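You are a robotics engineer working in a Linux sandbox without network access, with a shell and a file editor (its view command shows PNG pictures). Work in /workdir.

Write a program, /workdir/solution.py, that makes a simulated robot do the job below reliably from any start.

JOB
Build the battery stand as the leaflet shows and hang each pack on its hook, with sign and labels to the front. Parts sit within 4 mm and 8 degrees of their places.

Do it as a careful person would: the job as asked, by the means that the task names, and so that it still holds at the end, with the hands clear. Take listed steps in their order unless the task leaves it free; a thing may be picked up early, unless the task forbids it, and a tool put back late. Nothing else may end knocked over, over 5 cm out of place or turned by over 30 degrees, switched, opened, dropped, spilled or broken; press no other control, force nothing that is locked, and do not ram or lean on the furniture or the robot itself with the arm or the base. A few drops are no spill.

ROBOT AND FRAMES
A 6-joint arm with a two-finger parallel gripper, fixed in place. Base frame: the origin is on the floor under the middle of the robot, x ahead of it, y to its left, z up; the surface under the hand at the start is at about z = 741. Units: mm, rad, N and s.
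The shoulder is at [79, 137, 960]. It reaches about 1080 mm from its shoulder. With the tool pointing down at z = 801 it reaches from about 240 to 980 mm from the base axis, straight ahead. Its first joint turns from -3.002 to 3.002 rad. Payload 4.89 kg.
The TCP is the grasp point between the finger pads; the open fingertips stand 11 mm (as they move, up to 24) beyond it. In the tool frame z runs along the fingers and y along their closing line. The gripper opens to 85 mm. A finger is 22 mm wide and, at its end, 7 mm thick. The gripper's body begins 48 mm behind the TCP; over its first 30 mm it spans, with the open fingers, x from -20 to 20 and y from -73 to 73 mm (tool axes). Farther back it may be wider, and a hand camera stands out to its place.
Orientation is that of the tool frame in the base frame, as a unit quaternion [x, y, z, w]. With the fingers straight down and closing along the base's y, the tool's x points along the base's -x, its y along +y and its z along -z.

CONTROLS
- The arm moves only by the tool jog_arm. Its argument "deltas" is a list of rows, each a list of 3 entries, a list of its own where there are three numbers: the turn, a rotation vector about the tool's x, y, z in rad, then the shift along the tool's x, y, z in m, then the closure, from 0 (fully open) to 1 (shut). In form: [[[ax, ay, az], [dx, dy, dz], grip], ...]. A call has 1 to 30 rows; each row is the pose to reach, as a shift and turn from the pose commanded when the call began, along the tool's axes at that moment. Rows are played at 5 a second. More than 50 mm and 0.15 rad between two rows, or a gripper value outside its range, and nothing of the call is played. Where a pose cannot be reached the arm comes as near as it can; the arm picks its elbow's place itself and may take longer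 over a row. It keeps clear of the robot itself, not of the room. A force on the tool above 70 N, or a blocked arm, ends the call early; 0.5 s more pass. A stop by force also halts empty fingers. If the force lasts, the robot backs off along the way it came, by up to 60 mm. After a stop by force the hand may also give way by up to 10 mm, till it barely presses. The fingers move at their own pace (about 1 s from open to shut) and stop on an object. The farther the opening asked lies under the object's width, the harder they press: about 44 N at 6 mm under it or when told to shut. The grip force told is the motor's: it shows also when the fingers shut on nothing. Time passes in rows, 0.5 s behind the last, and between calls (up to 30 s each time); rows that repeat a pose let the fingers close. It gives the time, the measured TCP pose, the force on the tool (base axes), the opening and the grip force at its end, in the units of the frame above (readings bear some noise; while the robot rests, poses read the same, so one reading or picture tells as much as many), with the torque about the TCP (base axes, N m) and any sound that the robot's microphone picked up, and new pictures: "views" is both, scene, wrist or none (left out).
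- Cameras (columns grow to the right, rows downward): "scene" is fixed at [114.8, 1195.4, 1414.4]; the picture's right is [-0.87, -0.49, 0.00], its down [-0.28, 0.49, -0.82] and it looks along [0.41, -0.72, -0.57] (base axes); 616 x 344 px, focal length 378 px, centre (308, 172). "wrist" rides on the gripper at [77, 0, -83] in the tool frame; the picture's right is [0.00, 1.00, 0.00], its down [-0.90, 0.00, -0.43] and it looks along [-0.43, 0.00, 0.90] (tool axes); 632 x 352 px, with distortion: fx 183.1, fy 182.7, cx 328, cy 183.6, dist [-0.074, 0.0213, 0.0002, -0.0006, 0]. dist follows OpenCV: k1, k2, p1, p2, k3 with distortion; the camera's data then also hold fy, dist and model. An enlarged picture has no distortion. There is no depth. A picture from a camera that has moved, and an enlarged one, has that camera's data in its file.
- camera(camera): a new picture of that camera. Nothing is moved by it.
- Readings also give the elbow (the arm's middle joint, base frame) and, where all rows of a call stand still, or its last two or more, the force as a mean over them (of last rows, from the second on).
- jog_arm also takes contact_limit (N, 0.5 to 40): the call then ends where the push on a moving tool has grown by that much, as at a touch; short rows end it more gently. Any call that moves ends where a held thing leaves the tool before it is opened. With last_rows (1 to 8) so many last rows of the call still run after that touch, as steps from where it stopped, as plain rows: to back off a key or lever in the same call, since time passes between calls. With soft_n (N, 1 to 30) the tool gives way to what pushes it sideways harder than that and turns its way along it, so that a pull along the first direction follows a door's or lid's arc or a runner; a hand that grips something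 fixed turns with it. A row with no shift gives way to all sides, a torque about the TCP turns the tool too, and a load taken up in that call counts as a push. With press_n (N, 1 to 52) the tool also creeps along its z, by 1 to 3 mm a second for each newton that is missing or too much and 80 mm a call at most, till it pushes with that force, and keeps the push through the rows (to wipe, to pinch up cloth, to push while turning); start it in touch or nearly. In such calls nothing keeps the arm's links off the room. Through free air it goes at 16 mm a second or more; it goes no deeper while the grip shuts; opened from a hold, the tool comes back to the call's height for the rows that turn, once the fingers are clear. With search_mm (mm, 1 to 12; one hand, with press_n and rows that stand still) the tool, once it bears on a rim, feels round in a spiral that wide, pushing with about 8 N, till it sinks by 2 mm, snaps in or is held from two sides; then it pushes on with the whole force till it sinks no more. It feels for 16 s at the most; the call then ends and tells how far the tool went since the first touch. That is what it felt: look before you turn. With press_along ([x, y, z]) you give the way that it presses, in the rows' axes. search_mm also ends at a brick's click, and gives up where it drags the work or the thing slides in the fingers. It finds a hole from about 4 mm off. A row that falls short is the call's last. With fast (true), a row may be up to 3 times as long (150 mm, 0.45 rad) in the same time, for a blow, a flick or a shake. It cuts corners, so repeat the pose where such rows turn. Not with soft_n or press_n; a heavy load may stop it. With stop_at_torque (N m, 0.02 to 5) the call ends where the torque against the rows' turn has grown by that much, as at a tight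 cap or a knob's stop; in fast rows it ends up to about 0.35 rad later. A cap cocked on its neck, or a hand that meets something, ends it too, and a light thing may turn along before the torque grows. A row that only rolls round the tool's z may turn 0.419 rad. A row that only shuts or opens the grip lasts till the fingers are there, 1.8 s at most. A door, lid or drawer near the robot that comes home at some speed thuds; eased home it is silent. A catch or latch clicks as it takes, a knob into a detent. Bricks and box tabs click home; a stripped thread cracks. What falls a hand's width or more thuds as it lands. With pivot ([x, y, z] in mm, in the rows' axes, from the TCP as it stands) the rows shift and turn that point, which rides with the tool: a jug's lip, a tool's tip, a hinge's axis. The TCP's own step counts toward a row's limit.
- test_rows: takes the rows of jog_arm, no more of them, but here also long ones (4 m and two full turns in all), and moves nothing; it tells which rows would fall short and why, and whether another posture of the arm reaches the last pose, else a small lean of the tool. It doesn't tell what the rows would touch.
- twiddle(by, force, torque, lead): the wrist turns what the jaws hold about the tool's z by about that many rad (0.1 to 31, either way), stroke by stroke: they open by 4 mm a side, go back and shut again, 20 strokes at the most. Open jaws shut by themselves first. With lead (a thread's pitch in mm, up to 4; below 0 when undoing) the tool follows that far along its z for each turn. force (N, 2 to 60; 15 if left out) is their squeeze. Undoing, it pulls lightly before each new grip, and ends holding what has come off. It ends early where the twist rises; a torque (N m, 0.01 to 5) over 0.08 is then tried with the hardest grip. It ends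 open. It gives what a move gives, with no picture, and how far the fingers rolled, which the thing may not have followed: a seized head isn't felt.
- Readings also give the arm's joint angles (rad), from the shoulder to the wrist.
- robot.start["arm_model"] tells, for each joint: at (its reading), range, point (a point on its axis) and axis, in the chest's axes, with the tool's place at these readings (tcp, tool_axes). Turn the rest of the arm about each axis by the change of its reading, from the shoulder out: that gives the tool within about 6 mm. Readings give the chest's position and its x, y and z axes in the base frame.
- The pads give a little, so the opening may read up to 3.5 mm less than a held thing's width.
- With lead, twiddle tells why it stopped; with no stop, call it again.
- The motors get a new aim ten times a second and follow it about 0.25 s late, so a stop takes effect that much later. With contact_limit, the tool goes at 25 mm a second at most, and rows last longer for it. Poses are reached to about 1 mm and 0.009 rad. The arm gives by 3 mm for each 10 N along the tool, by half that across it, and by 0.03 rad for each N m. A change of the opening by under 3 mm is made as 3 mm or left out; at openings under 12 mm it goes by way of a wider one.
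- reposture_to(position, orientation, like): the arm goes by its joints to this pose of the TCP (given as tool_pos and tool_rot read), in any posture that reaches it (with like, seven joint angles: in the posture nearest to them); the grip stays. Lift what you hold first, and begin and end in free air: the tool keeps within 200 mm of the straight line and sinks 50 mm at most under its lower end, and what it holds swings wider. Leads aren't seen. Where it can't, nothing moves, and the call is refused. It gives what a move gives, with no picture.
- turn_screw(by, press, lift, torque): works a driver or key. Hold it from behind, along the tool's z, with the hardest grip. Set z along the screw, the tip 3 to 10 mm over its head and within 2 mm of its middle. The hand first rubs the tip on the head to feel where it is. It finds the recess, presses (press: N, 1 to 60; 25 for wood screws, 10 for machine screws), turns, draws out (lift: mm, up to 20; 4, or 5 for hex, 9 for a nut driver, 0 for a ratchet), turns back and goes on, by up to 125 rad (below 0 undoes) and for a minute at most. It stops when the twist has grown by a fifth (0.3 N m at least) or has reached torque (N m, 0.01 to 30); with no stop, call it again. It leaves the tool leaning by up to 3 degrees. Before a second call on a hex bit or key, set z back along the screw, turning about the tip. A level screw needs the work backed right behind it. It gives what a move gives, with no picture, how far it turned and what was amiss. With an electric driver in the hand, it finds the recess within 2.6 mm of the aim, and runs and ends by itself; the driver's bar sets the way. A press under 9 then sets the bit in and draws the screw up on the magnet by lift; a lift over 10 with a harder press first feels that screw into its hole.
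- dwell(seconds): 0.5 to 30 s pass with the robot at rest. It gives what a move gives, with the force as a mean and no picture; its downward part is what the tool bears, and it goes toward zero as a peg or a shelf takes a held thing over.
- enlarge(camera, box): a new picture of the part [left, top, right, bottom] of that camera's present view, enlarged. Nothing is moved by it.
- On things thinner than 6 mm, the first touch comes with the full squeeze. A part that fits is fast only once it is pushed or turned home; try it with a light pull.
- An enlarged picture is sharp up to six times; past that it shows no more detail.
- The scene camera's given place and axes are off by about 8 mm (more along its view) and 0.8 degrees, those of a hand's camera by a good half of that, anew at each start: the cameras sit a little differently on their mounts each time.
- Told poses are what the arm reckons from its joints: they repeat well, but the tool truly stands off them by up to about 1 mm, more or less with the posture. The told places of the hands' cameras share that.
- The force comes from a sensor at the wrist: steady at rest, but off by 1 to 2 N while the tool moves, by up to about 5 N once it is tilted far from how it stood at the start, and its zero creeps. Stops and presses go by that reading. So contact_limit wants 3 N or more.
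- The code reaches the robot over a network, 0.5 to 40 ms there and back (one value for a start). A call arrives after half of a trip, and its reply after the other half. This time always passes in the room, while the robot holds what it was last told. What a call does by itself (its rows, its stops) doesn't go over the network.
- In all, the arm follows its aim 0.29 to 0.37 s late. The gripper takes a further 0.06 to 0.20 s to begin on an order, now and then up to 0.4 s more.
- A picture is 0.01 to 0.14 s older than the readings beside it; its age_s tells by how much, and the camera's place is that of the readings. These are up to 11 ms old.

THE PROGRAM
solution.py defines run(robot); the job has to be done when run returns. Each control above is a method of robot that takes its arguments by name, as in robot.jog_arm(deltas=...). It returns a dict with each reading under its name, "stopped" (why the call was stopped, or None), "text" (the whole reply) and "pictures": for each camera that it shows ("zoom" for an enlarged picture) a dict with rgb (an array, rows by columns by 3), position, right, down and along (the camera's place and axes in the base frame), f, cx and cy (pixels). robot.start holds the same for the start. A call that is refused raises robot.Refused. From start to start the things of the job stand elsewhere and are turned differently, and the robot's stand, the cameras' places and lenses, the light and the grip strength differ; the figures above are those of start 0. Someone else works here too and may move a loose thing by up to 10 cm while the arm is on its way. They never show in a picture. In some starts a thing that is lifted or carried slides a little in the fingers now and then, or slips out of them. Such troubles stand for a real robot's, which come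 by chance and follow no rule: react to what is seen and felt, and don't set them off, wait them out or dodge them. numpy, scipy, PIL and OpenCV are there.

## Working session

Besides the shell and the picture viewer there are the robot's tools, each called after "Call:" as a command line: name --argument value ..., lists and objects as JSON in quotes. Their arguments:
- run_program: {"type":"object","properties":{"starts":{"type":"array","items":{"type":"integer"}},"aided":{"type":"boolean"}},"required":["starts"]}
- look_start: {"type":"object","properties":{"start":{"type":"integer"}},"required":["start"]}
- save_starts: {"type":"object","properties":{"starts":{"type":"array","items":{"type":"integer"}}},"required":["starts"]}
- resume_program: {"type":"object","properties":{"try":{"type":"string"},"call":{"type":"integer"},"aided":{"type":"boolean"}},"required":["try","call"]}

Start 0 reads:
clock: 0.0
tool_pos: [626.0, 57.9, 1095.0]
tool_rot: [0.0, 1.0, 0.0, 0.0]
contact_force: [0.0, 0.0, 0.0]
moment: [0.0, 0.0, 0.0]
grip_width: 85.1
gripper_force: 0.0
joint angles: [-0.136, 0.15, 0.0, 1.532, 1.681, 1.571, -0.136]
elbow: [123.9, -2.0, 1380.0]
chest position: [0.3, -0.0, 960.0]
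chest axes: [[1.0, 0.0, 0.0], [0.0, 1.0, 0.0], [0.0, 0.0, 1.0]]
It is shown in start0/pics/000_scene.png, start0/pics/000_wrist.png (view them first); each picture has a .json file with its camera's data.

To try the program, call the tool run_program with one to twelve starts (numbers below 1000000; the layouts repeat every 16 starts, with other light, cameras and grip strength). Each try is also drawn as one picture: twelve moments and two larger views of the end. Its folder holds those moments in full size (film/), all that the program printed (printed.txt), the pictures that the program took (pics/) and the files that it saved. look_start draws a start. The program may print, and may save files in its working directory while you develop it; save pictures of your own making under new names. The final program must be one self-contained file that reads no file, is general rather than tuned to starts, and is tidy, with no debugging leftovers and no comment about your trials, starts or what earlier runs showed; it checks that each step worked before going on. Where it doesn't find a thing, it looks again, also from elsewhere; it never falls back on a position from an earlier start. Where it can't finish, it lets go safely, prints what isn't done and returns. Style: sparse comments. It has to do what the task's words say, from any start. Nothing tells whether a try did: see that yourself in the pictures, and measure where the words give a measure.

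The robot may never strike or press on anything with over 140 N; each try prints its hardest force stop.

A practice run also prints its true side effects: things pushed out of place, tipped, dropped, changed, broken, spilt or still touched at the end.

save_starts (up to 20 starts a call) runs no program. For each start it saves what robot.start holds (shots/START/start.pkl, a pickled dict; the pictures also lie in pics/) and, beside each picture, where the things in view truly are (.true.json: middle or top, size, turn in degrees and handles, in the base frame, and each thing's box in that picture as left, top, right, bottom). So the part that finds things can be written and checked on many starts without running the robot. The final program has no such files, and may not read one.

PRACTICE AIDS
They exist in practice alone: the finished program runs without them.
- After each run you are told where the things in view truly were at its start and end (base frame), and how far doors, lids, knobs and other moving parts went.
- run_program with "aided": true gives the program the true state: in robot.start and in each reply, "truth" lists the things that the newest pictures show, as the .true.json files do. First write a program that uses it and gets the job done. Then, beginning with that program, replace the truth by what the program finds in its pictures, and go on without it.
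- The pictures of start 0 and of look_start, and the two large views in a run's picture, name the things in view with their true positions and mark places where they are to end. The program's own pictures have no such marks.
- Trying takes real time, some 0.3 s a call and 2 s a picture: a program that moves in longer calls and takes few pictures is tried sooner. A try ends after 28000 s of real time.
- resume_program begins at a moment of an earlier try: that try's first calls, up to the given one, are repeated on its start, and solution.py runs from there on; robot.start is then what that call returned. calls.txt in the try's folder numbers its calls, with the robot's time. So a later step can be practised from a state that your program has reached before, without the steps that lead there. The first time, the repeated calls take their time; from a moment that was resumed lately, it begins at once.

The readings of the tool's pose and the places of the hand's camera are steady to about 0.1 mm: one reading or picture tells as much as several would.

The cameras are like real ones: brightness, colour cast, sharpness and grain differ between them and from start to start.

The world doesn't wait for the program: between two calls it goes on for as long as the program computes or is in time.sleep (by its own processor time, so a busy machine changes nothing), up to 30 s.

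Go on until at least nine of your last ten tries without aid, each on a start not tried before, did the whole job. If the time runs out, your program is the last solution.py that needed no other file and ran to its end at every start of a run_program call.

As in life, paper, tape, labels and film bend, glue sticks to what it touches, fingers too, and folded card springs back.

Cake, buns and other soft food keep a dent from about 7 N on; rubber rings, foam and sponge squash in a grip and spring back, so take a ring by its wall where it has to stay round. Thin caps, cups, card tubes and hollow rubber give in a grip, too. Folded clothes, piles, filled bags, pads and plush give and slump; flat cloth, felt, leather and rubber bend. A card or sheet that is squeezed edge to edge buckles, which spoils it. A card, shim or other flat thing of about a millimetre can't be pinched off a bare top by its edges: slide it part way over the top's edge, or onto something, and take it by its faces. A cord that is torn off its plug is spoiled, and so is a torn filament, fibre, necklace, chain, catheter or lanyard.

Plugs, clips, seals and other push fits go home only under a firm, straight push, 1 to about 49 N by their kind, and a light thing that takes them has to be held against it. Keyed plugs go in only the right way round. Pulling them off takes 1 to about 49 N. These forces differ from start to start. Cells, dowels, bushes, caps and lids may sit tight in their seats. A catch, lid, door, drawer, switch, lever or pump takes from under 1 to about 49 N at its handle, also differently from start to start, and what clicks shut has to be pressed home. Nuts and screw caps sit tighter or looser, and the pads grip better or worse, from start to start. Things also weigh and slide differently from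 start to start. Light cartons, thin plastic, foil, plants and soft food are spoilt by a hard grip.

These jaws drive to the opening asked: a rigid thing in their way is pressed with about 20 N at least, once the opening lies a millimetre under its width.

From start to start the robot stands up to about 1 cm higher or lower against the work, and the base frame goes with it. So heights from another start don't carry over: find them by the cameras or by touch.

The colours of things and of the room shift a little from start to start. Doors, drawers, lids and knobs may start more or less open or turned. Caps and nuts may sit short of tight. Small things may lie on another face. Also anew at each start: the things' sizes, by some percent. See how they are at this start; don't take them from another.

```bash
cd /workdir; ls -laR . | head -50; cat start0/pics/*.json; nproc; free -g
```

```text
.:
total 16
drwxr-xr-x  4 agent agent 4096 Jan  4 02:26 .
drwxr-xr-x 22 root  root  4096 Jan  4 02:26 ..
drwxr-xr-x  2 agent agent 4096 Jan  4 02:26 pics
drwxr-xr-x  3 agent agent 4096 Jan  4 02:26 start0

./pics:
total 8
drwxr-xr-x 2 agent agent 4096 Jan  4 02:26 .
drwxr-xr-x 4 agent agent 4096 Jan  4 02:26 ..

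./start0:
total 12
drwxr-xr-x 3 agent agent 4096 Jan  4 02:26 .
drwxr-xr-x 4 agent agent 4096 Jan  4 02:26 ..
drwxr-xr-x 2 agent agent 4096 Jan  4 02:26 pics

./start0/pics:
total 628
drwxr-xr-x 2 agent agent   4096 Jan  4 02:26 .
drwxr-xr-x 3 agent agent   4096 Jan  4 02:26 ..
-rw-r--r-- 1 agent agent    195 Jan  1  1970 000_scene.json
-rw-r--r-- 1 agent agent 371868 Jan  1  1970 000_scene.png
-rw-r--r-- 1 agent agent    271 Jan  1  1970 000_wrist.json
-rw-r--r-- 1 agent agent 253025 Jan  1  1970 000_wrist.png
{"position": [114.8, 1195.4, 1414.4], "right": [-0.8697, -0.4936, 0.0], "down": [-0.2802, 0.4936, -0.8233], "along": [0.4064, -0.716, -0.5676], "f": 378.1, "cx": 308.0, "cy": 172.0, "age_s": 0.1}{"position": [549.0, 58.4, 1178.5], "right": [0.0011, 1.0, -0.0006], "down": [0.9027, -0.0008, 0.4303], "along": [0.4303, -0.001, -0.9027], "f": 183.1, "cx": 328.0, "cy": 183.6, "fy": 182.7, "dist": [-0.074, 0.0213, 0.0002, -0.0006, 0], "model": "radial", "age_s": 0.122}2
               total        used        free      shared  buff/cache   available
Mem:               3           0           3           0           0           3
Swap:              0           0           0
```

View /workdir/start0/pics/000_scene.png

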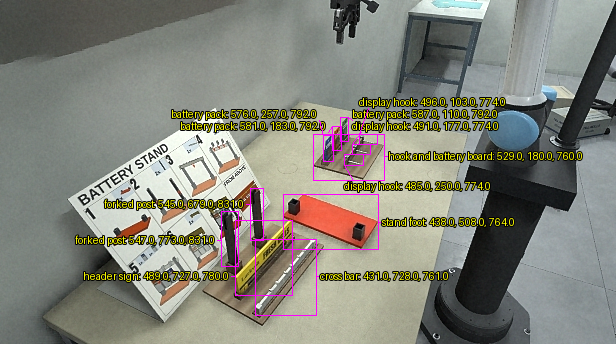

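View /workdir/start0/pics/000_wrist.png

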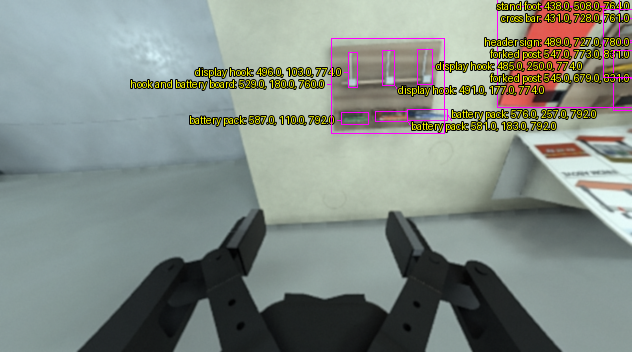

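Call:
save_starts --starts '[0,1,2,3,4,5,6,7,8,9,10,11,12,13,14,15]'

```text
shots/0: start.pkl, pics/000_scene.true.json, pics/000_wrist.true.json
shots/1: start.pkl, pics/000_scene.true.json, pics/000_wrist.true.json
shots/2: start.pkl, pics/000_scene.true.json, pics/000_wrist.true.json
shots/3: start.pkl, pics/000_scene.true.json, pics/000_wrist.true.json
shots/4: start.pkl, pics/000_scene.true.json, pics/000_wrist.true.json
shots/5: start.pkl, pics/000_scene.true.json, pics/000_wrist.true.json
shots/6: start.pkl, pics/000_scene.true.json, pics/000_wrist.true.json
shots/7: start.pkl, pics/000_scene.true.json, pics/000_wrist.true.json
shots/8: start.pkl, pics/000_scene.true.json, pics/000_wrist.true.json
shots/9: start.pkl, pics/000_scene.true.json, pics/000_wrist.true.json
shots/10: start.pkl, pics/000_scene.true.json, pics/000_wrist.true.json
shots/11: start.pkl, pics/000_scene.true.json, pics/000_wrist.true.json
shots/12: start.pkl, pics/000_scene.true.json, pics/000_wrist.true.json
shots/13: start.pkl, pics/000_scene.true.json, pics/000_wrist.true.json
shots/14: start.pkl, pics/000_scene.true.json, pics/000_wrist.true.json
shots/15: start.pkl, pics/000_scene.true.json, pics/000_wrist.true.json
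```

Call:
look_start --start 1

```text
clock: 0.0
tool_pos: [550.9, -41.8, 985.6]
tool_rot: [-0.001, 1.0, -0.001, -0.001]
contact_force: [0.0, 0.0, 0.0]
moment: [0.0, 0.0, 0.0]
grip_width: 85.3
gripper_force: 0.1
joint angles: [-0.36, 0.035, 0.0, 1.946, 1.981, 1.573, -0.361]
elbow: [77.2, 0.9, 1385.0]
chest position: [-0.0, -0.0, 960.0]
chest axes: [[1.0, 0.0, 0.0], [0.0, 1.0, 0.0], [0.0, 0.0, 1.0]]
pictures: runs/002_start1/pics/000_scene.png, runs/002_start1/pics/000_wrist.png
```

```bash
cd /workdir; cat shots/0/pics/000_scene.true.json; echo; echo; cat shots/1/pics/000_scene.true.json; echo; python3 -c "
import pickle
d=pickle.load(open('shots/0/start.pkl','rb'))
for k,v in d.items():
    if k=='pictures':
        for c,p in v.items(): print(c,{a:(b if a!='rgb' else b.shape) for a,b in p.items()})
    else: print(k,v)
"; python3 -V; pip list 2>/dev/null
```

```text
{"time_s": 0.0, "things": [{"name": "stand foot", "centre": [438.0, 508.0, 764.0], "size": [230.0, 109.0, 47.0], "yaw": 0.0, "tilt": 0, "foot_top_z": [741.0, 788.0], "box": [283, 194, 378, 249]}, {"name": "forked post", "centre": [547.0, 773.0, 831.0], "size": [15.0, 15.0, 165.0], "yaw": -91.0, "tilt": 0, "foot_top_z": [748.0, 913.0], "box": [221, 211, 238, 266]}, {"name": "forked post", "centre": [545.0, 679.0, 831.0], "size": [15.0, 15.0, 165.0], "yaw": -91.0, "tilt": 0, "foot_top_z": [748.0, 913.0], "box": [250, 188, 263, 240]}, {"name": "cross bar", "centre": [431.0, 728.0, 761.0], "size": [228.0, 11.0, 25.0], "yaw": -91.0, "tilt": 0, "foot_top_z": [748.0, 774.0], "box": [255, 239, 316, 315]}, {"name": "header sign", "centre": [489.0, 727.0, 780.0], "size": [204.0, 9.0, 64.0], "yaw": -91.0, "tilt": 0, "foot_top_z": [748.0, 812.0], "box": [235, 220, 292, 295]}, {"name": "display hook", "centre": [485.0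, 250.0, 774.0], "size": [15.0, 63.0, 26.0], "yaw": -86.0, "tilt": 1, "foot_top_z": [761.0, 788.0], "box": [344, 154, 363, 165]}, {"name": "battery pack", "centre": [581.0, 183.0, 792.0], "size": [45.0, 15.0, 87.0], "yaw": -86.0, "tilt": 0, "foot_top_z": [748.0, 835.0], "box": [332, 126, 341, 150]}, {"name": "display hook", "centre": [491.0, 177.0, 774.0], "size": [15.0, 63.0, 26.0], "yaw": -86.0, "tilt": 1, "foot_top_z": [761.0, 788.0], "box": [352, 144, 370, 154]}, {"name": "battery pack", "centre": [587.0, 110.0, 792.0], "size": [45.0, 15.0, 87.0], "yaw": -86.0, "tilt": 0, "foot_top_z": [748.0, 835.0], "box": [340, 117, 348, 141]}, {"name": "display hook", "centre": [496.0, 103.0, 774.0], "size": [15.0, 63.0, 26.0], "yaw": -86.0, "tilt": 1, "foot_top_z": [761.0, 788.0], "box": [359, 134, 377, 144]}, {"name": "battery pack", "centre": [576.0, 257.0, 792.0], "size": [45.0, 15.0, 87.0], "yaw": -86.0, "tilt": 0, "foot_top_z": [748.0, 835.0], "box": [323, 135, 333, 161]}, {"name": "hook and battery board", "centre": [529.0, 180.0, 760.0], "size": [226.0, 170.0, 40.0], "yaw": -86.0, "tilt": 0, "foot_top_z": [741.0, 780.0], "box": [313, 134, 384, 180]}]}

{"time_s": 0.0, "things": [{"name": "stand foot", "centre": [496.0, 434.0, 760.0], "size": [238.0, 113.0, 49.0], "yaw": -50.0, "tilt": 0, "foot_top_z": [735.0, 784.0], "box": [330, 170, 382, 234]}, {"name": "forked post", "centre": [671.0, 748.0, 828.0], "size": [16.0, 16.0, 171.0], "yaw": -101.0, "tilt": 0, "foot_top_z": [743.0, 914.0], "box": [243, 207, 256, 247]}, {"name": "forked post", "centre": [652.0, 652.0, 828.0], "size": [16.0, 16.0, 171.0], "yaw": -101.0, "tilt": 0, "foot_top_z": [743.0, 914.0], "box": [269, 187, 279, 227]}, {"name": "cross bar", "centre": [545.0, 723.0, 756.0], "size": [236.0, 11.0, 26.0], "yaw":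 -101.0, "tilt": 0, "foot_top_z": [743.0, 769.0], "box": [263, 231, 322, 288]}, {"name": "header sign", "centre": [604.0, 711.0, 776.0], "size": [211.0, 10.0, 66.0], "yaw": -101.0, "tilt": 0, "foot_top_z": [743.0, 809.0], "box": [249, 213, 304, 271]}, {"name": "display hook", "centre": [540.0, 246.0, 770.0], "size": [16.0, 65.0, 27.0], "yaw": -94.0, "tilt": 1, "foot_top_z": [756.0, 784.0], "box": [359, 149, 376, 162]}, {"name": "battery pack", "centre": [629.0, 165.0, 788.0], "size": [47.0, 16.0, 90.0], "yaw": -94.0, "tilt": 0, "foot_top_z": [743.0, 833.0], "box": [351, 118, 361, 142]}, {"name": "display hook", "centre": [535.0, 170.0, 770.0], "size": [16.0, 65.0, 27.0], "yaw": -94.0, "tilt": 1, "foot_top_z": [756.0, 784.0], "box": [370, 138, 387, 149]}, {"name": "battery pack", "centre": [624.0, 89.0, 788.0], "size": [47.0, 16.0, 90.0], "yaw": -94.0, "tilt": 0, "foot_top_z": [743.0, 833.0], "box": [361, 108, 371, 131]}, {"name": "display hook", "centre": [530.0, 94.0, 770.0], "size": [16.0, 65.0, 27.0], "yaw": -94.0, "tilt": 1, "foot_top_z": [756.0, 784.0], "box": [380, 126, 397, 138]}, {"name": "battery pack", "centre": [633.0, 240.0, 788.0], "size": [47.0, 16.0, 90.0], "yaw": -94.0, "tilt": 0, "foot_top_z": [743.0, 833.0], "box": [340, 130, 350, 154]}, {"name": "hook and battery board", "centre": [575.0, 168.0, 756.0], "size": [234.0, 176.0, 41.0], "yaw": -94.0, "tilt": 0, "foot_top_z": [735.0, 776.0], "box": [330, 122, 405, 176]}]}
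stopped None
text clock: 0.0
tool_pos: [626.0, 57.9, 1095.0]
tool_rot: [0.0, 1.0, 0.0, 0.0]
contact_force: [0.0, 0.0, 0.0]
moment: [0.0, 0.0, 0.0]
grip_width: 85.1
gripper_force: 0.0
joint angles: [-0.136, 0.15, 0.0, 1.532, 1.681, 1.571, -0.136]
elbow: [123.9, -2.0, 1380.0]
chest position: [0.3, -0.0, 960.0]
chest axes: [[1.0, 0.0, 0.0], [0.0, 1.0, 0.0], [0.0, 0.0, 1.0]]
clock 0.0
tool_pos [626.0, 57.9, 1095.0]
tool_rot [0.0, 1.0, 0.0, 0.0]
contact_force [0.0, 0.0, 0.0]
moment [0.0, 0.0, 0.0]
grip_width 85.1
gripper_force 0.0
joint angles [-0.136, 0.15, 0.0, 1.532, 1.681, 1.571, -0.136]
elbow [123.9, -2.0, 1380.0]
chest position [0.3, -0.0, 960.0]
chest axes [[1.0, 0.0, 0.0], [0.0, 1.0, 0.0], [0.0, 0.0, 1.0]]
scene {'position': array([ 114.8, 1195.4, 1414.4]), 'right': array([-0.8697, -0.4936,  0.    ]), 'down': array([-0.2802,  0.4936, -0.8233]), 'along': array([ 0.4064, -0.716 , -0.5676]), 'f': 378.1, 'cx': 308.0, 'cy': 172.0, 'age_s': 0.1, 'rgb': (344, 616, 3)}
wrist {'position': array([ 549. ,   58.4, 1178.5]), 'right': array([ 1.1e-03,  1.0e+00, -6.0e-04]), 'down': array([ 9.027e-01, -8.000e-04,  4.303e-01]), 'along': array([ 0.4303, -0.001 , -0.9027]), 'f': 183.1, 'cx': 328.0, 'cy': 183.6, 'fy': 182.7, 'dist': array([-0.074 ,  0.0213,  0.0002, -0.0006,  0.    ]), 'model': 'radial', 'age_s': 0.122, 'rgb': (352, 632, 3)}
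arm_model {'at': [-0.13596, 0.1494, 0.0, 1.5317, 1.6811, 1.57062, -0.13614], 'range': [[-2.96706, 2.96706], [-1.65806, 1.95477], [0.0, 0.0], [0.03491, 2.86234], [-1.15192, 4.76475], [-2.96706, 2.96706], [-3.05433, 3.05433]], 'point': [[60.0, 0.0, 0.0], [78.7, 136.7, 0.0], [78.7, 136.7, 0.0], [123.7, -1.6, 420.3], [509.7, -54.4, 377.1], [526.9, 71.4, 377.1], [626.0, 57.9, 277.1]], 'axis': [[0.0, 0.0, 1.0], [0.1355, 0.9908, 0.0], [0.0, 0.0, 0.0], [0.1355, 0.9908, 0.0], [-0.1355, -0.9908, 0.0], [-0.9908, 0.1355, 0.0], [0.0, 0.0001, -1.0]], 'slides': [False, False, False, False, False, False, False], 'tcp': [626.0, 57.9, 135.1], 'tool_axes': [[-1.0, -0.0003, 0.0], [-0.0003, 1.0, 0.0001], [0.0, 0.0001, -1.0]]}
Python 3.13.15
```

View /workdir/runs/002_start1/pics/000_scene.png

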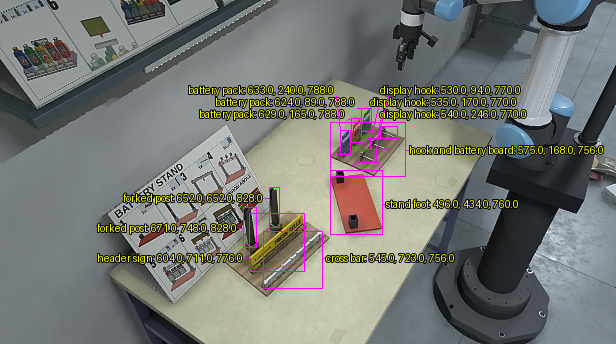

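```bash
cd /workdir; mkdir -p dev tmp; cat > dev/mont.py <<'E'
import pickle, json, numpy as np, cv2
from PIL import Image
ims=[]
for s in range(16):
    d=pickle.load(open(f'shots/{s}/start.pkl','rb'))
    im=d['pictures']['scene']['rgb'].copy()
    print(s, d['tool_pos'], d['tool_rot'], d['pictures']['scene']['position'], im.shape, d['pictures']['scene']['f'], d['pictures']['wrist']['f'],d['pictures']['wrist']['rgb'].shape, d['chest position'])
    im=cv2.resize(im,(616,344))
    cv2.putText(im,str(s),(5,25),0,1,(255,255,0),2)
    ims.append(im)
    t=json.load(open(f'shots/{s}/pics/000_scene.true.json'))
    for th in t['things']:
        if th['name'] in('stand foot','cross bar','hook and battery board') or th['name'] not in ('forked post','header sign','display hook','battery pack'): print('    ',th['name'],th['centre'],th['size'],th['yaw'],th['foot_top_z'])
    print('   n',len(t['things']))
for k in range(2):
    Image.fromarray(np.vstack([np.hstack(ims[k*8+i*2:k*8+i*2+2]) for i in range(4)])).save(f'tmp/m{k}.png')
E
python3 dev/mont.py
cat > solution.py <<'E'
def run(robot):
    robot.enlarge(camera='scene', box=[60,100,280,330])
    robot.enlarge(camera='scene', box=[60,140,180,240])
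    robot.enlarge(camera='scene', box=[150,110,270,210])
    robot.enlarge(camera='scene', box=[110,220,230,320])
    robot.enlarge(camera='scene', box=[190,180,330,330])
    robot.enlarge(camera='scene', box=[275,185,385,255])
    robot.enlarge(camera='scene', box=[305,110,395,185])
E
```

```text
0 [626.0, 57.9, 1095.0] [0.0, 1.0, 0.0, 0.0] [ 114.8 1195.4 1414.4] (344, 616, 3) 378.1 183.1 (352, 632, 3) [0.3, -0.0, 960.0]
     stand foot [438.0, 508.0, 764.0] [230.0, 109.0, 47.0] 0.0 [741.0, 788.0]
     cross bar [431.0, 728.0, 761.0] [228.0, 11.0, 25.0] -91.0 [748.0, 774.0]
     hook and battery board [529.0, 180.0, 760.0] [226.0, 170.0, 40.0] -86.0 [741.0, 780.0]
   n 12
1 [550.9, -41.8, 985.6] [-0.001, 1.0, -0.001, -0.001] [ 102.9 1377.2 1851.5] (344, 616, 3) 472.6 183.1 (352, 632, 3) [-0.0, -0.0, 960.0]
     stand foot [496.0, 434.0, 760.0] [238.0, 113.0, 49.0] -50.0 [735.0, 784.0]
     cross bar [545.0, 723.0, 756.0] [236.0, 11.0, 26.0] -101.0 [743.0, 769.0]
     hook and battery board [575.0, 168.0, 756.0] [234.0, 176.0, 41.0] -94.0 [735.0, 776.0]
   n 12
2 [636.0, -85.7, 1032.5] [0.0, 1.0, -0.001, -0.001] [ 332.1  883.9 1580.5] (344, 616, 3) 390.4 183.1 (352, 632, 3) [0.1, -0.1, 959.8]
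     stand foot [546.0, 248.0, 756.0] [240.0, 114.0, 49.0] 132.0 [732.0, 781.0]
     cross bar [588.0, 397.0, 745.0] [238.0, 11.0, 27.0] 175.0 [732.0, 758.0]
     hook and battery board [576.0, -41.0, 752.0] [236.0, 177.0, 41.0] -88.0 [732.0, 773.0]
   n 12
3 [282.3, 527.2, 1023.0] [-0.001, 1.0, 0.0, -0.001] [ 623.9 -558.5 1413.6] (344, 616, 3) 457.0 183.1 (352, 632, 3) [-0.0, -0.1, 960.0]
     stand foot [565.0, 221.0, 754.0] [235.0, 112.0, 48.0] 129.0 [730.0, 778.0]
     cross bar [379.0, 446.0, 751.0] [233.0, 11.0, 26.0] -47.0 [738.0, 764.0]
     frame parts board [423.0, 486.0, 748.0] [260.0, 164.0, 35.0] -47.0 [730.0, 765.0]
     stand leaflet [559.0, 668.0, 863.0] [420.0, 193.0, 265.0] -49.0 [730.0, 996.0]
   n 13
4 [274.6, 354.4, 1067.1] [0.001, 1.0, 0.0, 0.0] [ 664.9 -273.3 1434.3] (344, 616, 3) 384.4 183.1 (352, 632, 3) [0.1, 0.1, 959.8]
     stand foot [412.0, 454.0, 766.0] [243.0, 115.0, 50.0] -58.0 [741.0, 791.0]
     cross bar [207.0, 668.0, 762.0] [241.0, 12.0, 27.0] -47.0 [749.0, 776.0]
   n 11
5 [555.2, 72.3, 1054.4] [0.001, 1.0, 0.0, -0.001] [  85.3 -270.8 1423.3] (344, 616, 3) 472.6 183.1 (352, 632, 3) [0.0, -0.2, 960.1]
     stand foot [529.0, 340.0, 756.0] [230.0, 110.0, 47.0] 80.0 [732.0, 780.0]
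     cross bar [469.0, 620.0, 753.0] [229.0, 11.0, 26.0] -87.0 [740.0, 766.0]
     hook and battery board [541.0, 59.0, 752.0] [227.0, 170.0, 40.0] -89.0 [732.0, 772.0]
   n 12
6 [384.7, 464.5, 997.9] [-0.001, 1.0, -0.001, 0.0] [ 3.0000e-01 -4.2380e+02  1.8627e+03] (344, 616, 3) 472.6 183.1 (352, 632, 3) [0.0, -0.0, 959.9]
     stand foot [663.0, 211.0, 766.0] [237.0, 113.0, 49.0] 23.0 [742.0, 790.0]
     cross bar [677.0, 484.0, 763.0] [235.0, 11.0, 26.0] -86.0 [750.0, 776.0]
     frame parts board [737.0, 488.0, 759.0] [263.0, 165.0, 35.0] -86.0 [742.0, 777.0]
   n 12
7 [539.1, 353.9, 1065.8] [0.0, 1.0, 0.001, 0.0] [ 140.2 1118.9 1474.3] (344, 616, 3) 472.6 183.1 (352, 632, 3) [0.0, 0.0, 959.9]
     stand foot [603.0, 443.0, 754.0] [226.0, 108.0, 46.0] 20.0 [731.0, 777.0]
     cross bar [559.0, 685.0, 750.0] [225.0, 11.0, 25.0] -87.0 [738.0, 763.0]
     hook and battery board [627.0, 130.0, 750.0] [223.0, 167.0, 39.0] -88.0 [730.0, 769.0]
   n 12
8 [197.8, 598.4, 1041.0] [0.0, 1.0, 0.0, 0.0] [-540.   942.2 1527.6] (344, 616, 3) 472.6 183.1 (352, 632, 3) [-0.1, 0.2, 960.0]
     stand foot [216.0, 609.0, 766.0] [227.0, 108.0, 46.0] 51.0 [743.0, 789.0]
     cross bar [7.0, 810.0, 763.0] [225.0, 11.0, 25.0] -48.0 [750.0, 775.0]
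     hook and battery board [407.0, 443.0, 762.0] [223.0, 167.0, 39.0] -53.0 [743.0, 782.0]
     frame parts board [50.0, 848.0, 760.0] [251.0, 158.0, 33.0] -48.0 [743.0, 776.0]
   n 13
9 [223.2, -500.9, 999.8] [-0.001, 1.0, 0.0, 0.0] [ 815.3  733.6 1667.3] (344, 616, 3) 472.6 183.1 (352, 632, 3) [-0.0, -0.0, 959.8]
     stand foot [470.0, -357.0, 770.0] [228.0, 108.0, 47.0] -122.0 [747.0, 793.0]
     cross bar [673.0, -152.0, 767.0] [226.0, 11.0, 25.0] -134.0 [754.0, 779.0]
     hook and battery board [315.0, -584.0, 766.0] [224.0, 168.0, 39.0] -136.0 [747.0, 786.0]
   n 12
10 [519.6, 79.8, 1100.3] [0.0, 1.0, 0.0, 0.001] [ -27.4  983.  1504. ] (344, 616, 3) 418.4 183.1 (352, 632, 3) [-0.1, -0.0, 959.9]
     stand foot [483.0, 360.0, 773.0] [233.0, 111.0, 48.0] -41.0 [749.0, 797.0]
     cross bar [423.0, 663.0, 769.0] [231.0, 11.0, 26.0] -94.0 [757.0, 782.0]
     hook and battery board [527.0, 92.0, 769.0] [229.0, 172.0, 40.0] -92.0 [749.0, 789.0]
   n 12
11 [410.0, 226.2, 1036.0] [0.0, 1.0, 0.0, 0.001] [  89.  1511.6 2018.4] (344, 616, 3) 472.6 183.1 (352, 632, 3) [-0.0, 0.1, 959.9]
     stand foot [582.0, 237.0, 760.0] [227.0, 108.0, 47.0] 33.0 [737.0, 784.0]
     cross bar [631.0, 513.0, 757.0] [225.0, 11.0, 25.0] 85.0 [745.0, 770.0]
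   n 11
12 [521.0, 175.0, 1048.4] [0.0, 1.0, 0.0, 0.001] [  29.8  757.6 1626.2] (344, 616, 3) 463.9 183.1 (352, 632, 3) [-0.0, -0.0, 959.9]
     stand foot [542.0, 322.0, 761.0] [244.0, 116.0, 50.0] 83.0 [736.0, 786.0]
     cross bar [532.0, 601.0, 758.0] [242.0, 12.0, 27.0] -91.0 [744.0, 771.0]
     hook and battery board [592.0, 14.0, 757.0] [240.0, 180.0, 42.0] -86.0 [736.0, 778.0]
   n 12
13 [301.4, 514.6, 1038.2] [0.0, 1.0, 0.0, 0.001] [ 294.4 1129.9 1935.3] (344, 616, 3) 472.6 183.1 (352, 632, 3) [0.0, 0.0, 960.1]
     stand foot [617.0, 316.0, 754.0] [229.0, 109.0, 47.0] 176.0 [730.0, 778.0]
     cross bar [592.0, 558.0, 751.0] [228.0, 11.0, 25.0] 69.0 [738.0, 763.0]
   n 11
14 [297.2, 471.7, 1011.9] [0.0, 1.0, 0.0, 0.0] [ 139.7 1007.6 1614.6] (344, 616, 3) 408.3 183.1 (352, 632, 3) [-0.0, -0.1, 960.0]
     stand foot [553.0, 426.0, 766.0] [228.0, 109.0, 47.0] 26.0 [742.0, 789.0]
     cross bar [466.0, 732.0, 763.0] [226.0, 11.0, 25.0] -87.0 [750.0, 775.0]
     frame parts board [524.0, 735.0, 759.0] [253.0, 159.0, 34.0] -87.0 [742.0, 776.0]
   n 12
15 [414.6, 230.1, 1012.3] [0.0, 1.0, 0.0, 0.0] [  57.8  989.8 1618.2] (344, 616, 3) 392.4 183.1 (352, 632, 3) [0.2, -0.1, 959.8]
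     stand foot [436.0, 507.0, 765.0] [238.0, 113.0, 49.0] 167.0 [740.0, 789.0]
     cross bar [432.0, 748.0, 761.0] [236.0, 11.0, 26.0] -84.0 [748.0, 775.0]
     hook and battery board [547.0, 199.0, 761.0] [234.0, 176.0, 41.0] -92.0 [740.0, 781.0]
   n 12
```

Call:
run_program --starts '[0]' --aided true

```text
start 0: the program ran to its end; ended at 0 s after 7 calls; force stops 0; side effects: none; picture: runs/003_start0/film.png
truly, at the start (base frame, mm): stand foot middle [438.0, 508.0, 764.0], turned 0.0 degrees; forked post middle [547.0, 773.0, 831.0], turned -91.0 degrees; forked post middle [545.0, 679.0, 831.0], turned -91.0 degrees; cross bar middle [431.0, 728.0, 761.0], turned -91.0 degrees; header sign middle [489.0, 727.0, 780.0], turned -91.0 degrees; display hook middle [485.0, 250.0, 774.0], turned -86.0 degrees; battery pack middle [581.0, 183.0, 792.0], turned -86.0 degrees; display hook middle [491.0, 177.0, 774.0], turned -86.0 degrees; battery pack middle [587.0, 110.0, 792.0], turned -86.0 degrees; display hook middle [496.0, 103.0, 774.0], turned -86.0 degrees; battery pack middle [576.0, 257.0, 792.0], turned -86.0 degrees; hook and battery board middle [529.0, 180.0, 760.0], turned -86.0 degrees
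truly, at the end (base frame, mm): stand foot middle [438.0, 508.0, 764.0], turned 0.0 degrees; forked post middle [547.0, 773.0, 831.0], turned -91.0 degrees; forked post middle [545.0, 679.0, 831.0], turned -91.0 degrees; cross bar middle [431.0, 728.0, 761.0], turned -91.0 degrees; header sign middle [489.0, 727.0, 780.0], turned -91.0 degrees; display hook middle [485.0, 250.0, 774.0], turned -86.0 degrees; battery pack middle [581.0, 183.0, 792.0], turned -86.0 degrees; display hook middle [491.0, 177.0, 774.0], turned -86.0 degrees; battery pack middle [587.0, 110.0, 792.0], turned -86.0 degrees; display hook middle [496.0, 103.0, 774.0], turned -86.0 degrees; battery pack middle [576.0, 257.0, 792.0], turned -86.0 degrees; hook and battery board middle [529.0, 180.0, 760.0], turned -86.0 degrees
```

View /workdir/tmp/m0.png

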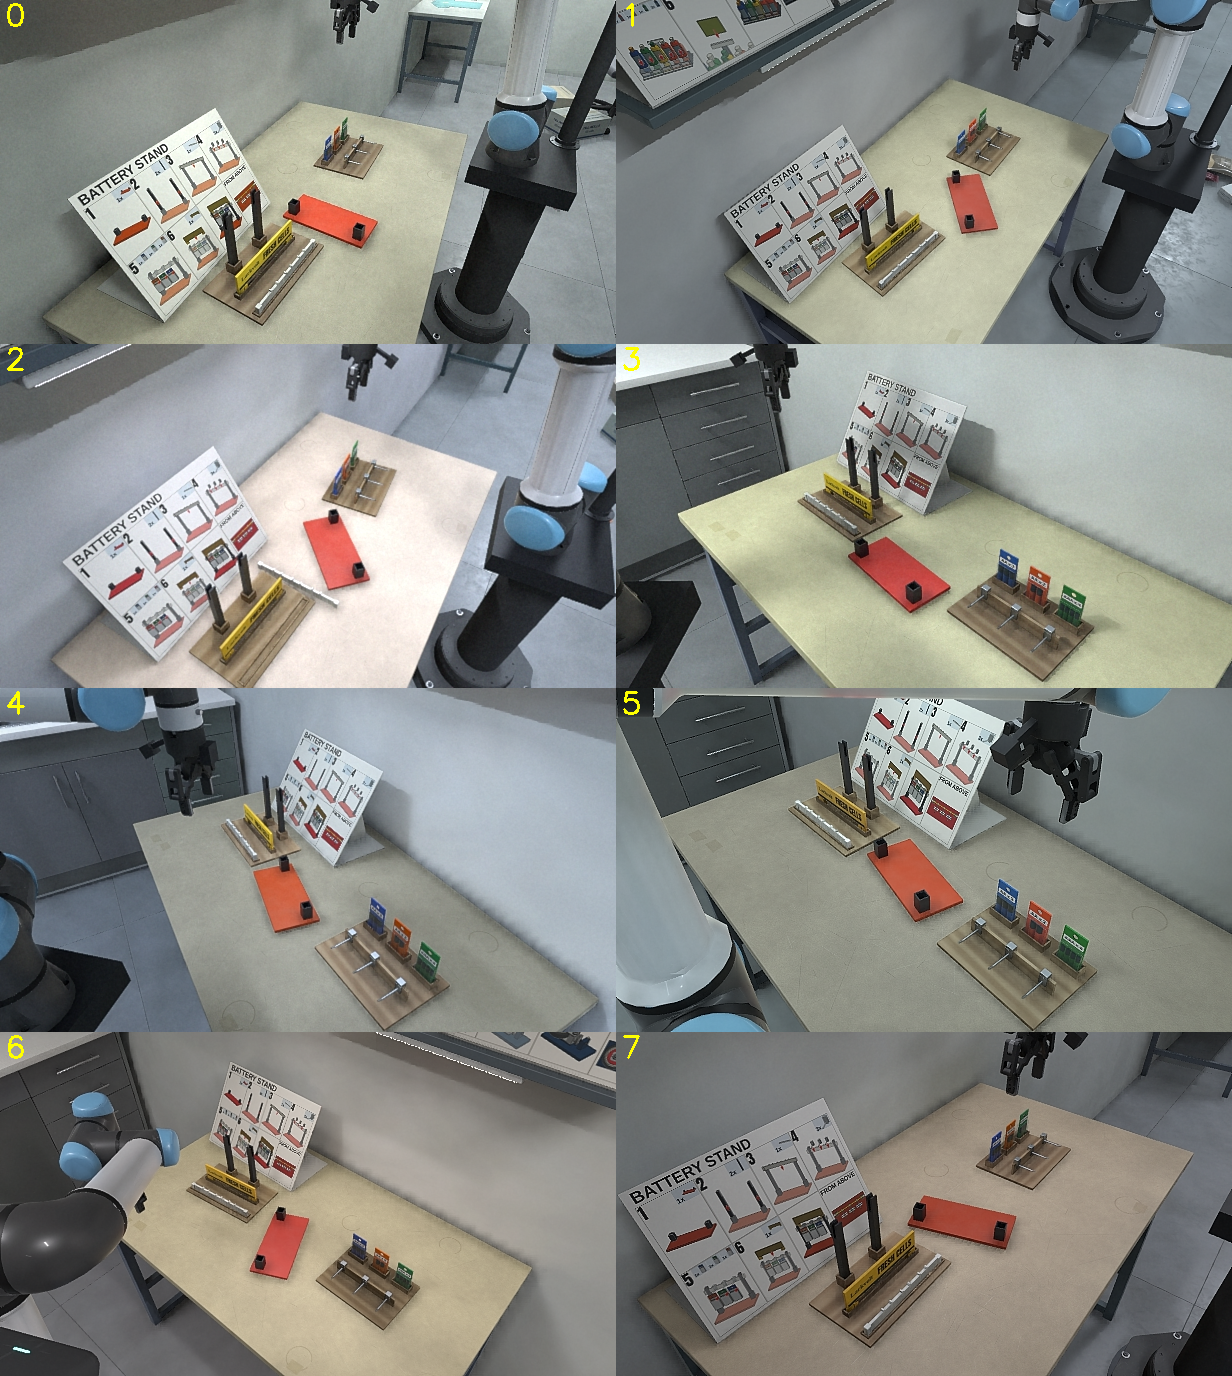

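View /workdir/tmp/m1.png

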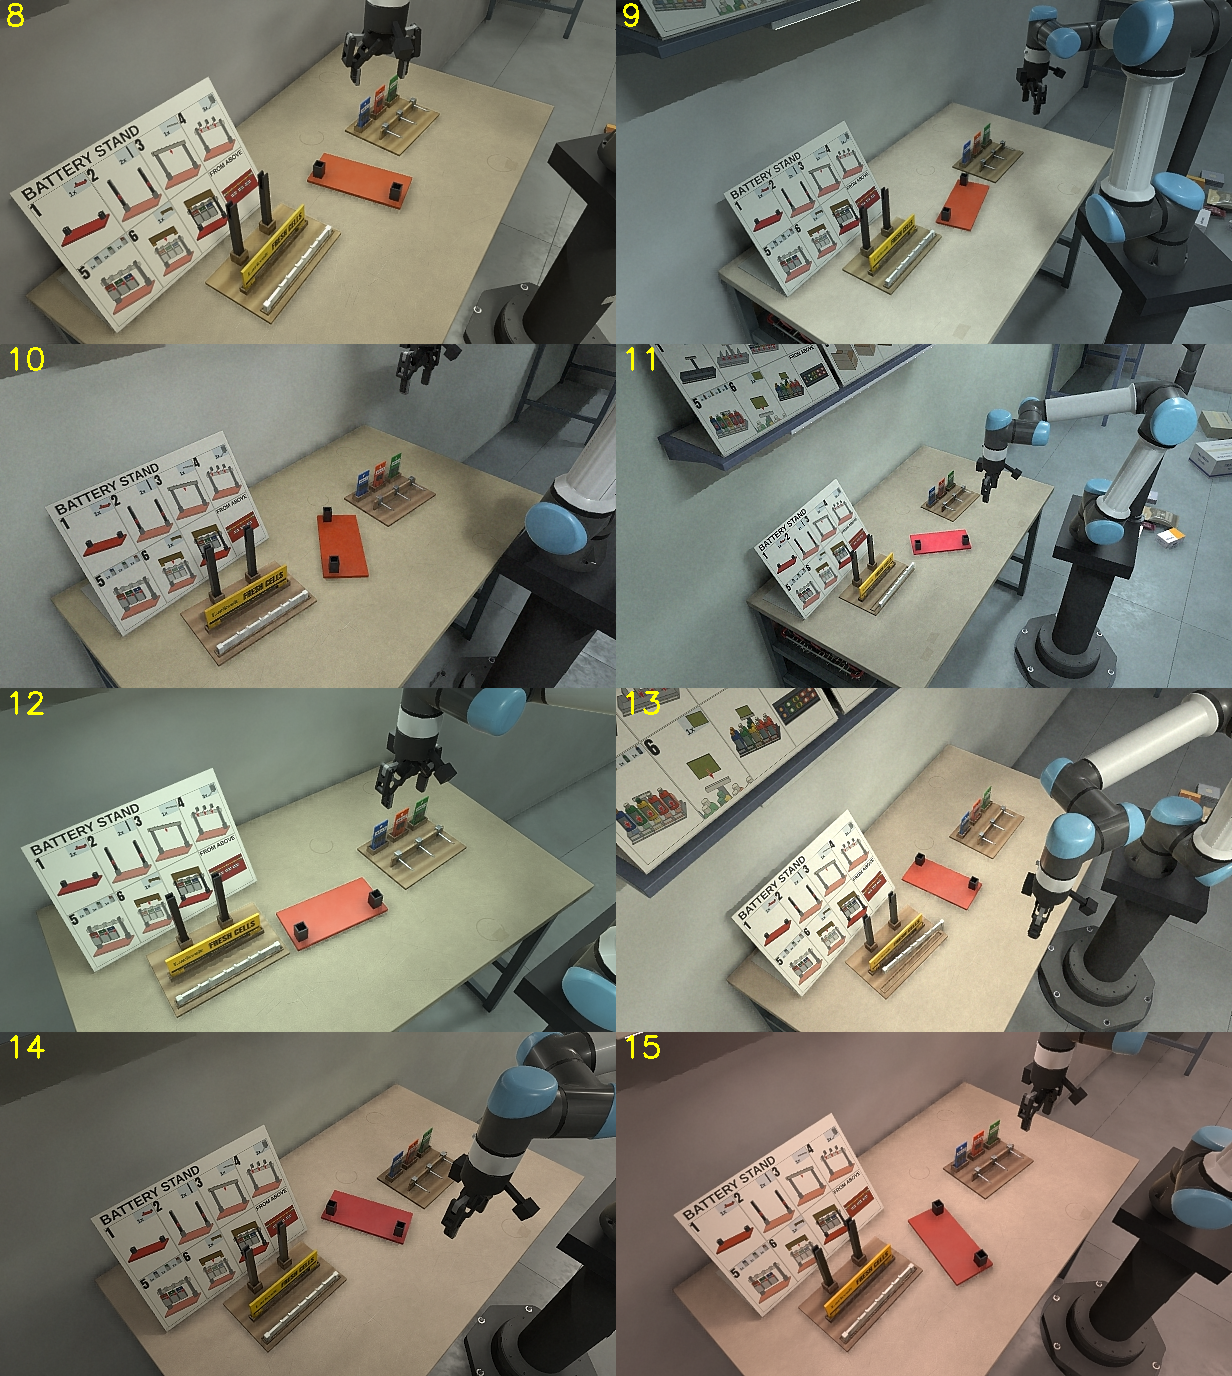

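```bash
cd /workdir; ls runs/003_start0 runs/003_start0/pics; cat runs/003_start0/calls.txt; cat runs/003_start0/pics/001*.json; python3 -c "
from PIL import Image; import glob
for f in sorted(glob.glob('runs/003_start0/pics/*.png')+glob.glob('runs/003_start0/film/*')+['runs/003_start0/film.png']): print(f, Image.open(f).size)"
```

```text
runs/003_start0:
calls.txt
film
film.png
pics
printed.txt
solution.py

runs/003_start0/pics:
000_scene.json
000_scene.png
000_wrist.json
000_wrist.png
001_zoom.json
001_zoom.png
002_zoom.json
002_zoom.png
003_zoom.json
003_zoom.png
004_zoom.json
004_zoom.png
005_zoom.json
005_zoom.png
006_zoom.json
006_zoom.png
007_zoom.json
007_zoom.png
1 0.0 s enlarge
2 0.0 s enlarge
3 0.0 s enlarge
4 0.1 s enlarge
5 0.1 s enlarge
6 0.1 s enlarge
7 0.1 s enlarge
{"position": [114.8, 1195.4, 1414.4], "right": [-0.8697, -0.4936, 0.0], "down": [-0.2802, 0.4936, -0.8233], "along": [0.4064, -0.716, -0.5676], "f": 565.5, "cx": 460.7, "cy": 107.7, "age_s": 0.12}runs/003_start0/film.png (1280, 1000)
runs/003_start0/film/00_0s.png (640, 400)
runs/003_start0/film/01_0s.png (640, 400)
runs/003_start0/film/02_0s.png (640, 400)
runs/003_start0/film/03_0s.png (640, 400)
runs/003_start0/film/04_0s.png (640, 400)
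runs/003_start0/film/05_0s.png (640, 400)
runs/003_start0/film/06_0s.png (640, 400)
runs/003_start0/film/07_0s.png (640, 400)
runs/003_start0/film/08_0s.png (640, 400)
runs/003_start0/film/09_0s.png (640, 400)
runs/003_start0/film/10_0s.png (640, 400)
runs/003_start0/film/11_0s.png (640, 400)
runs/003_start0/pics/000_scene.png (616, 344)
runs/003_start0/pics/000_wrist.png (632, 352)
runs/003_start0/pics/001_zoom.png (616, 344)
runs/003_start0/pics/002_zoom.png (616, 344)
runs/003_start0/pics/003_zoom.png (616, 344)
runs/003_start0/pics/004_zoom.png (616, 344)
runs/003_start0/pics/005_zoom.png (616, 344)
runs/003_start0/pics/006_zoom.png (616, 344)
runs/003_start0/pics/007_zoom.png (616, 344)
```

View /workdir/runs/003_start0/film.png

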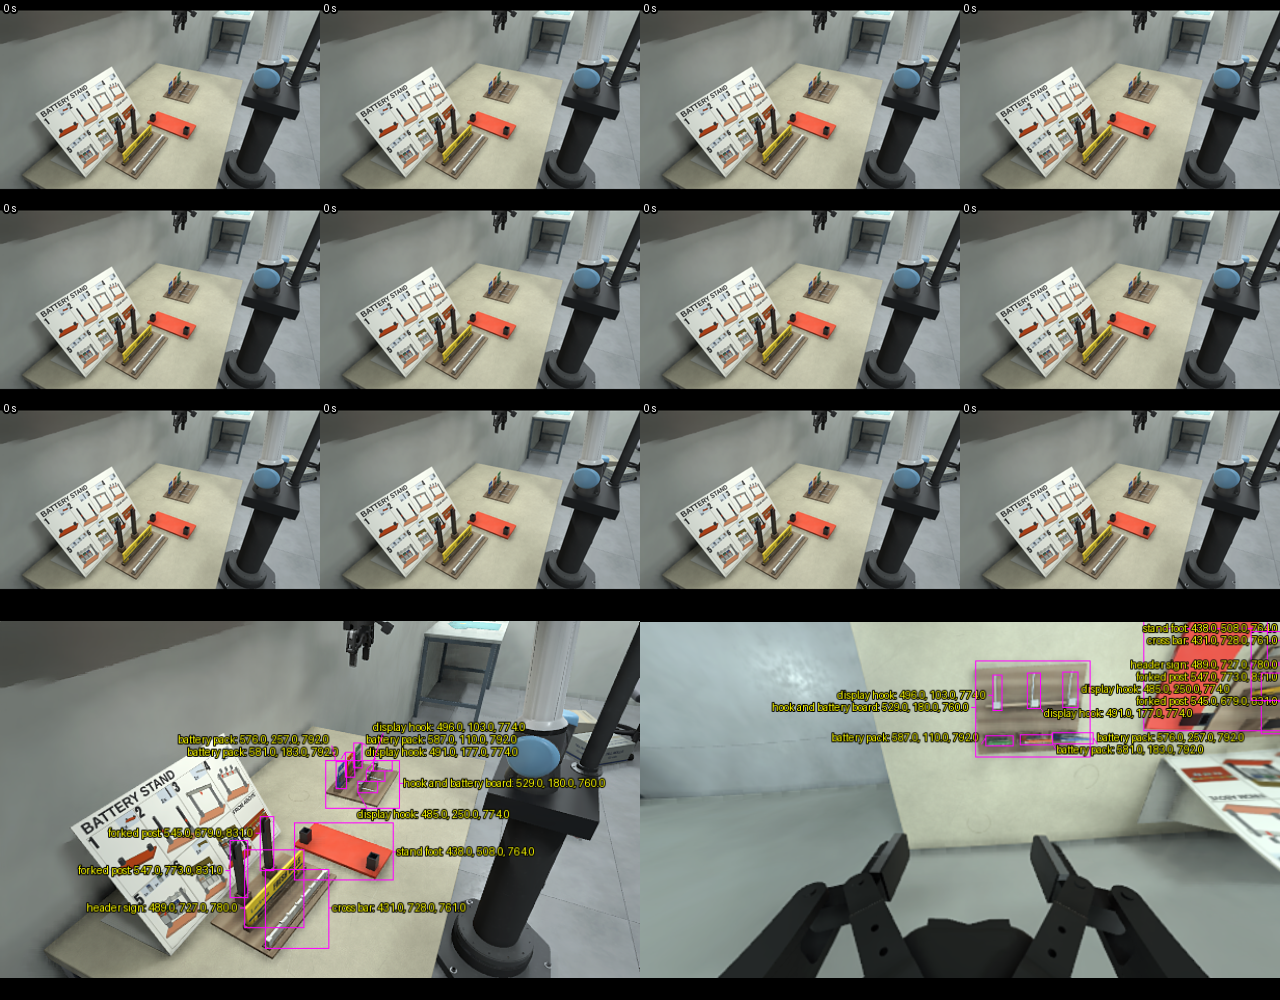

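```bash
cd /workdir; cat > dev/tile.py <<'E'
import sys, numpy as np
from PIL import Image, ImageDraw
out=sys.argv[1]; cols=int(sys.argv[2]); sc=float(sys.argv[3]); fs=sys.argv[4:]
ims=[Image.open(f).convert('RGB') for f in fs]
w=max(i.size[0] for i in ims); h=max(i.size[1] for i in ims)
w2,h2=int(w*sc),int(h*sc)
rows=(len(ims)+cols-1)//cols
M=Image.new('RGB',(w2*cols,h2*rows))
for k,(i,f) in enumerate(zip(ims,fs)):
    i=i.resize((int(i.size[0]*sc),int(i.size[1]*sc)),Image.LANCZOS)
    ImageDraw.Draw(i).text((3,3),'/'.join(f.split('/')[1::2])[:-4],fill=(255,255,0))
    M.paste(i,(k%cols*w2,k//cols*h2))
M.save(out)
E
python3 dev/tile.py tmp/a.png 2 1.2 runs/003_start0/pics/00[2-7]_zoom.png
```

```text
(no output)
```

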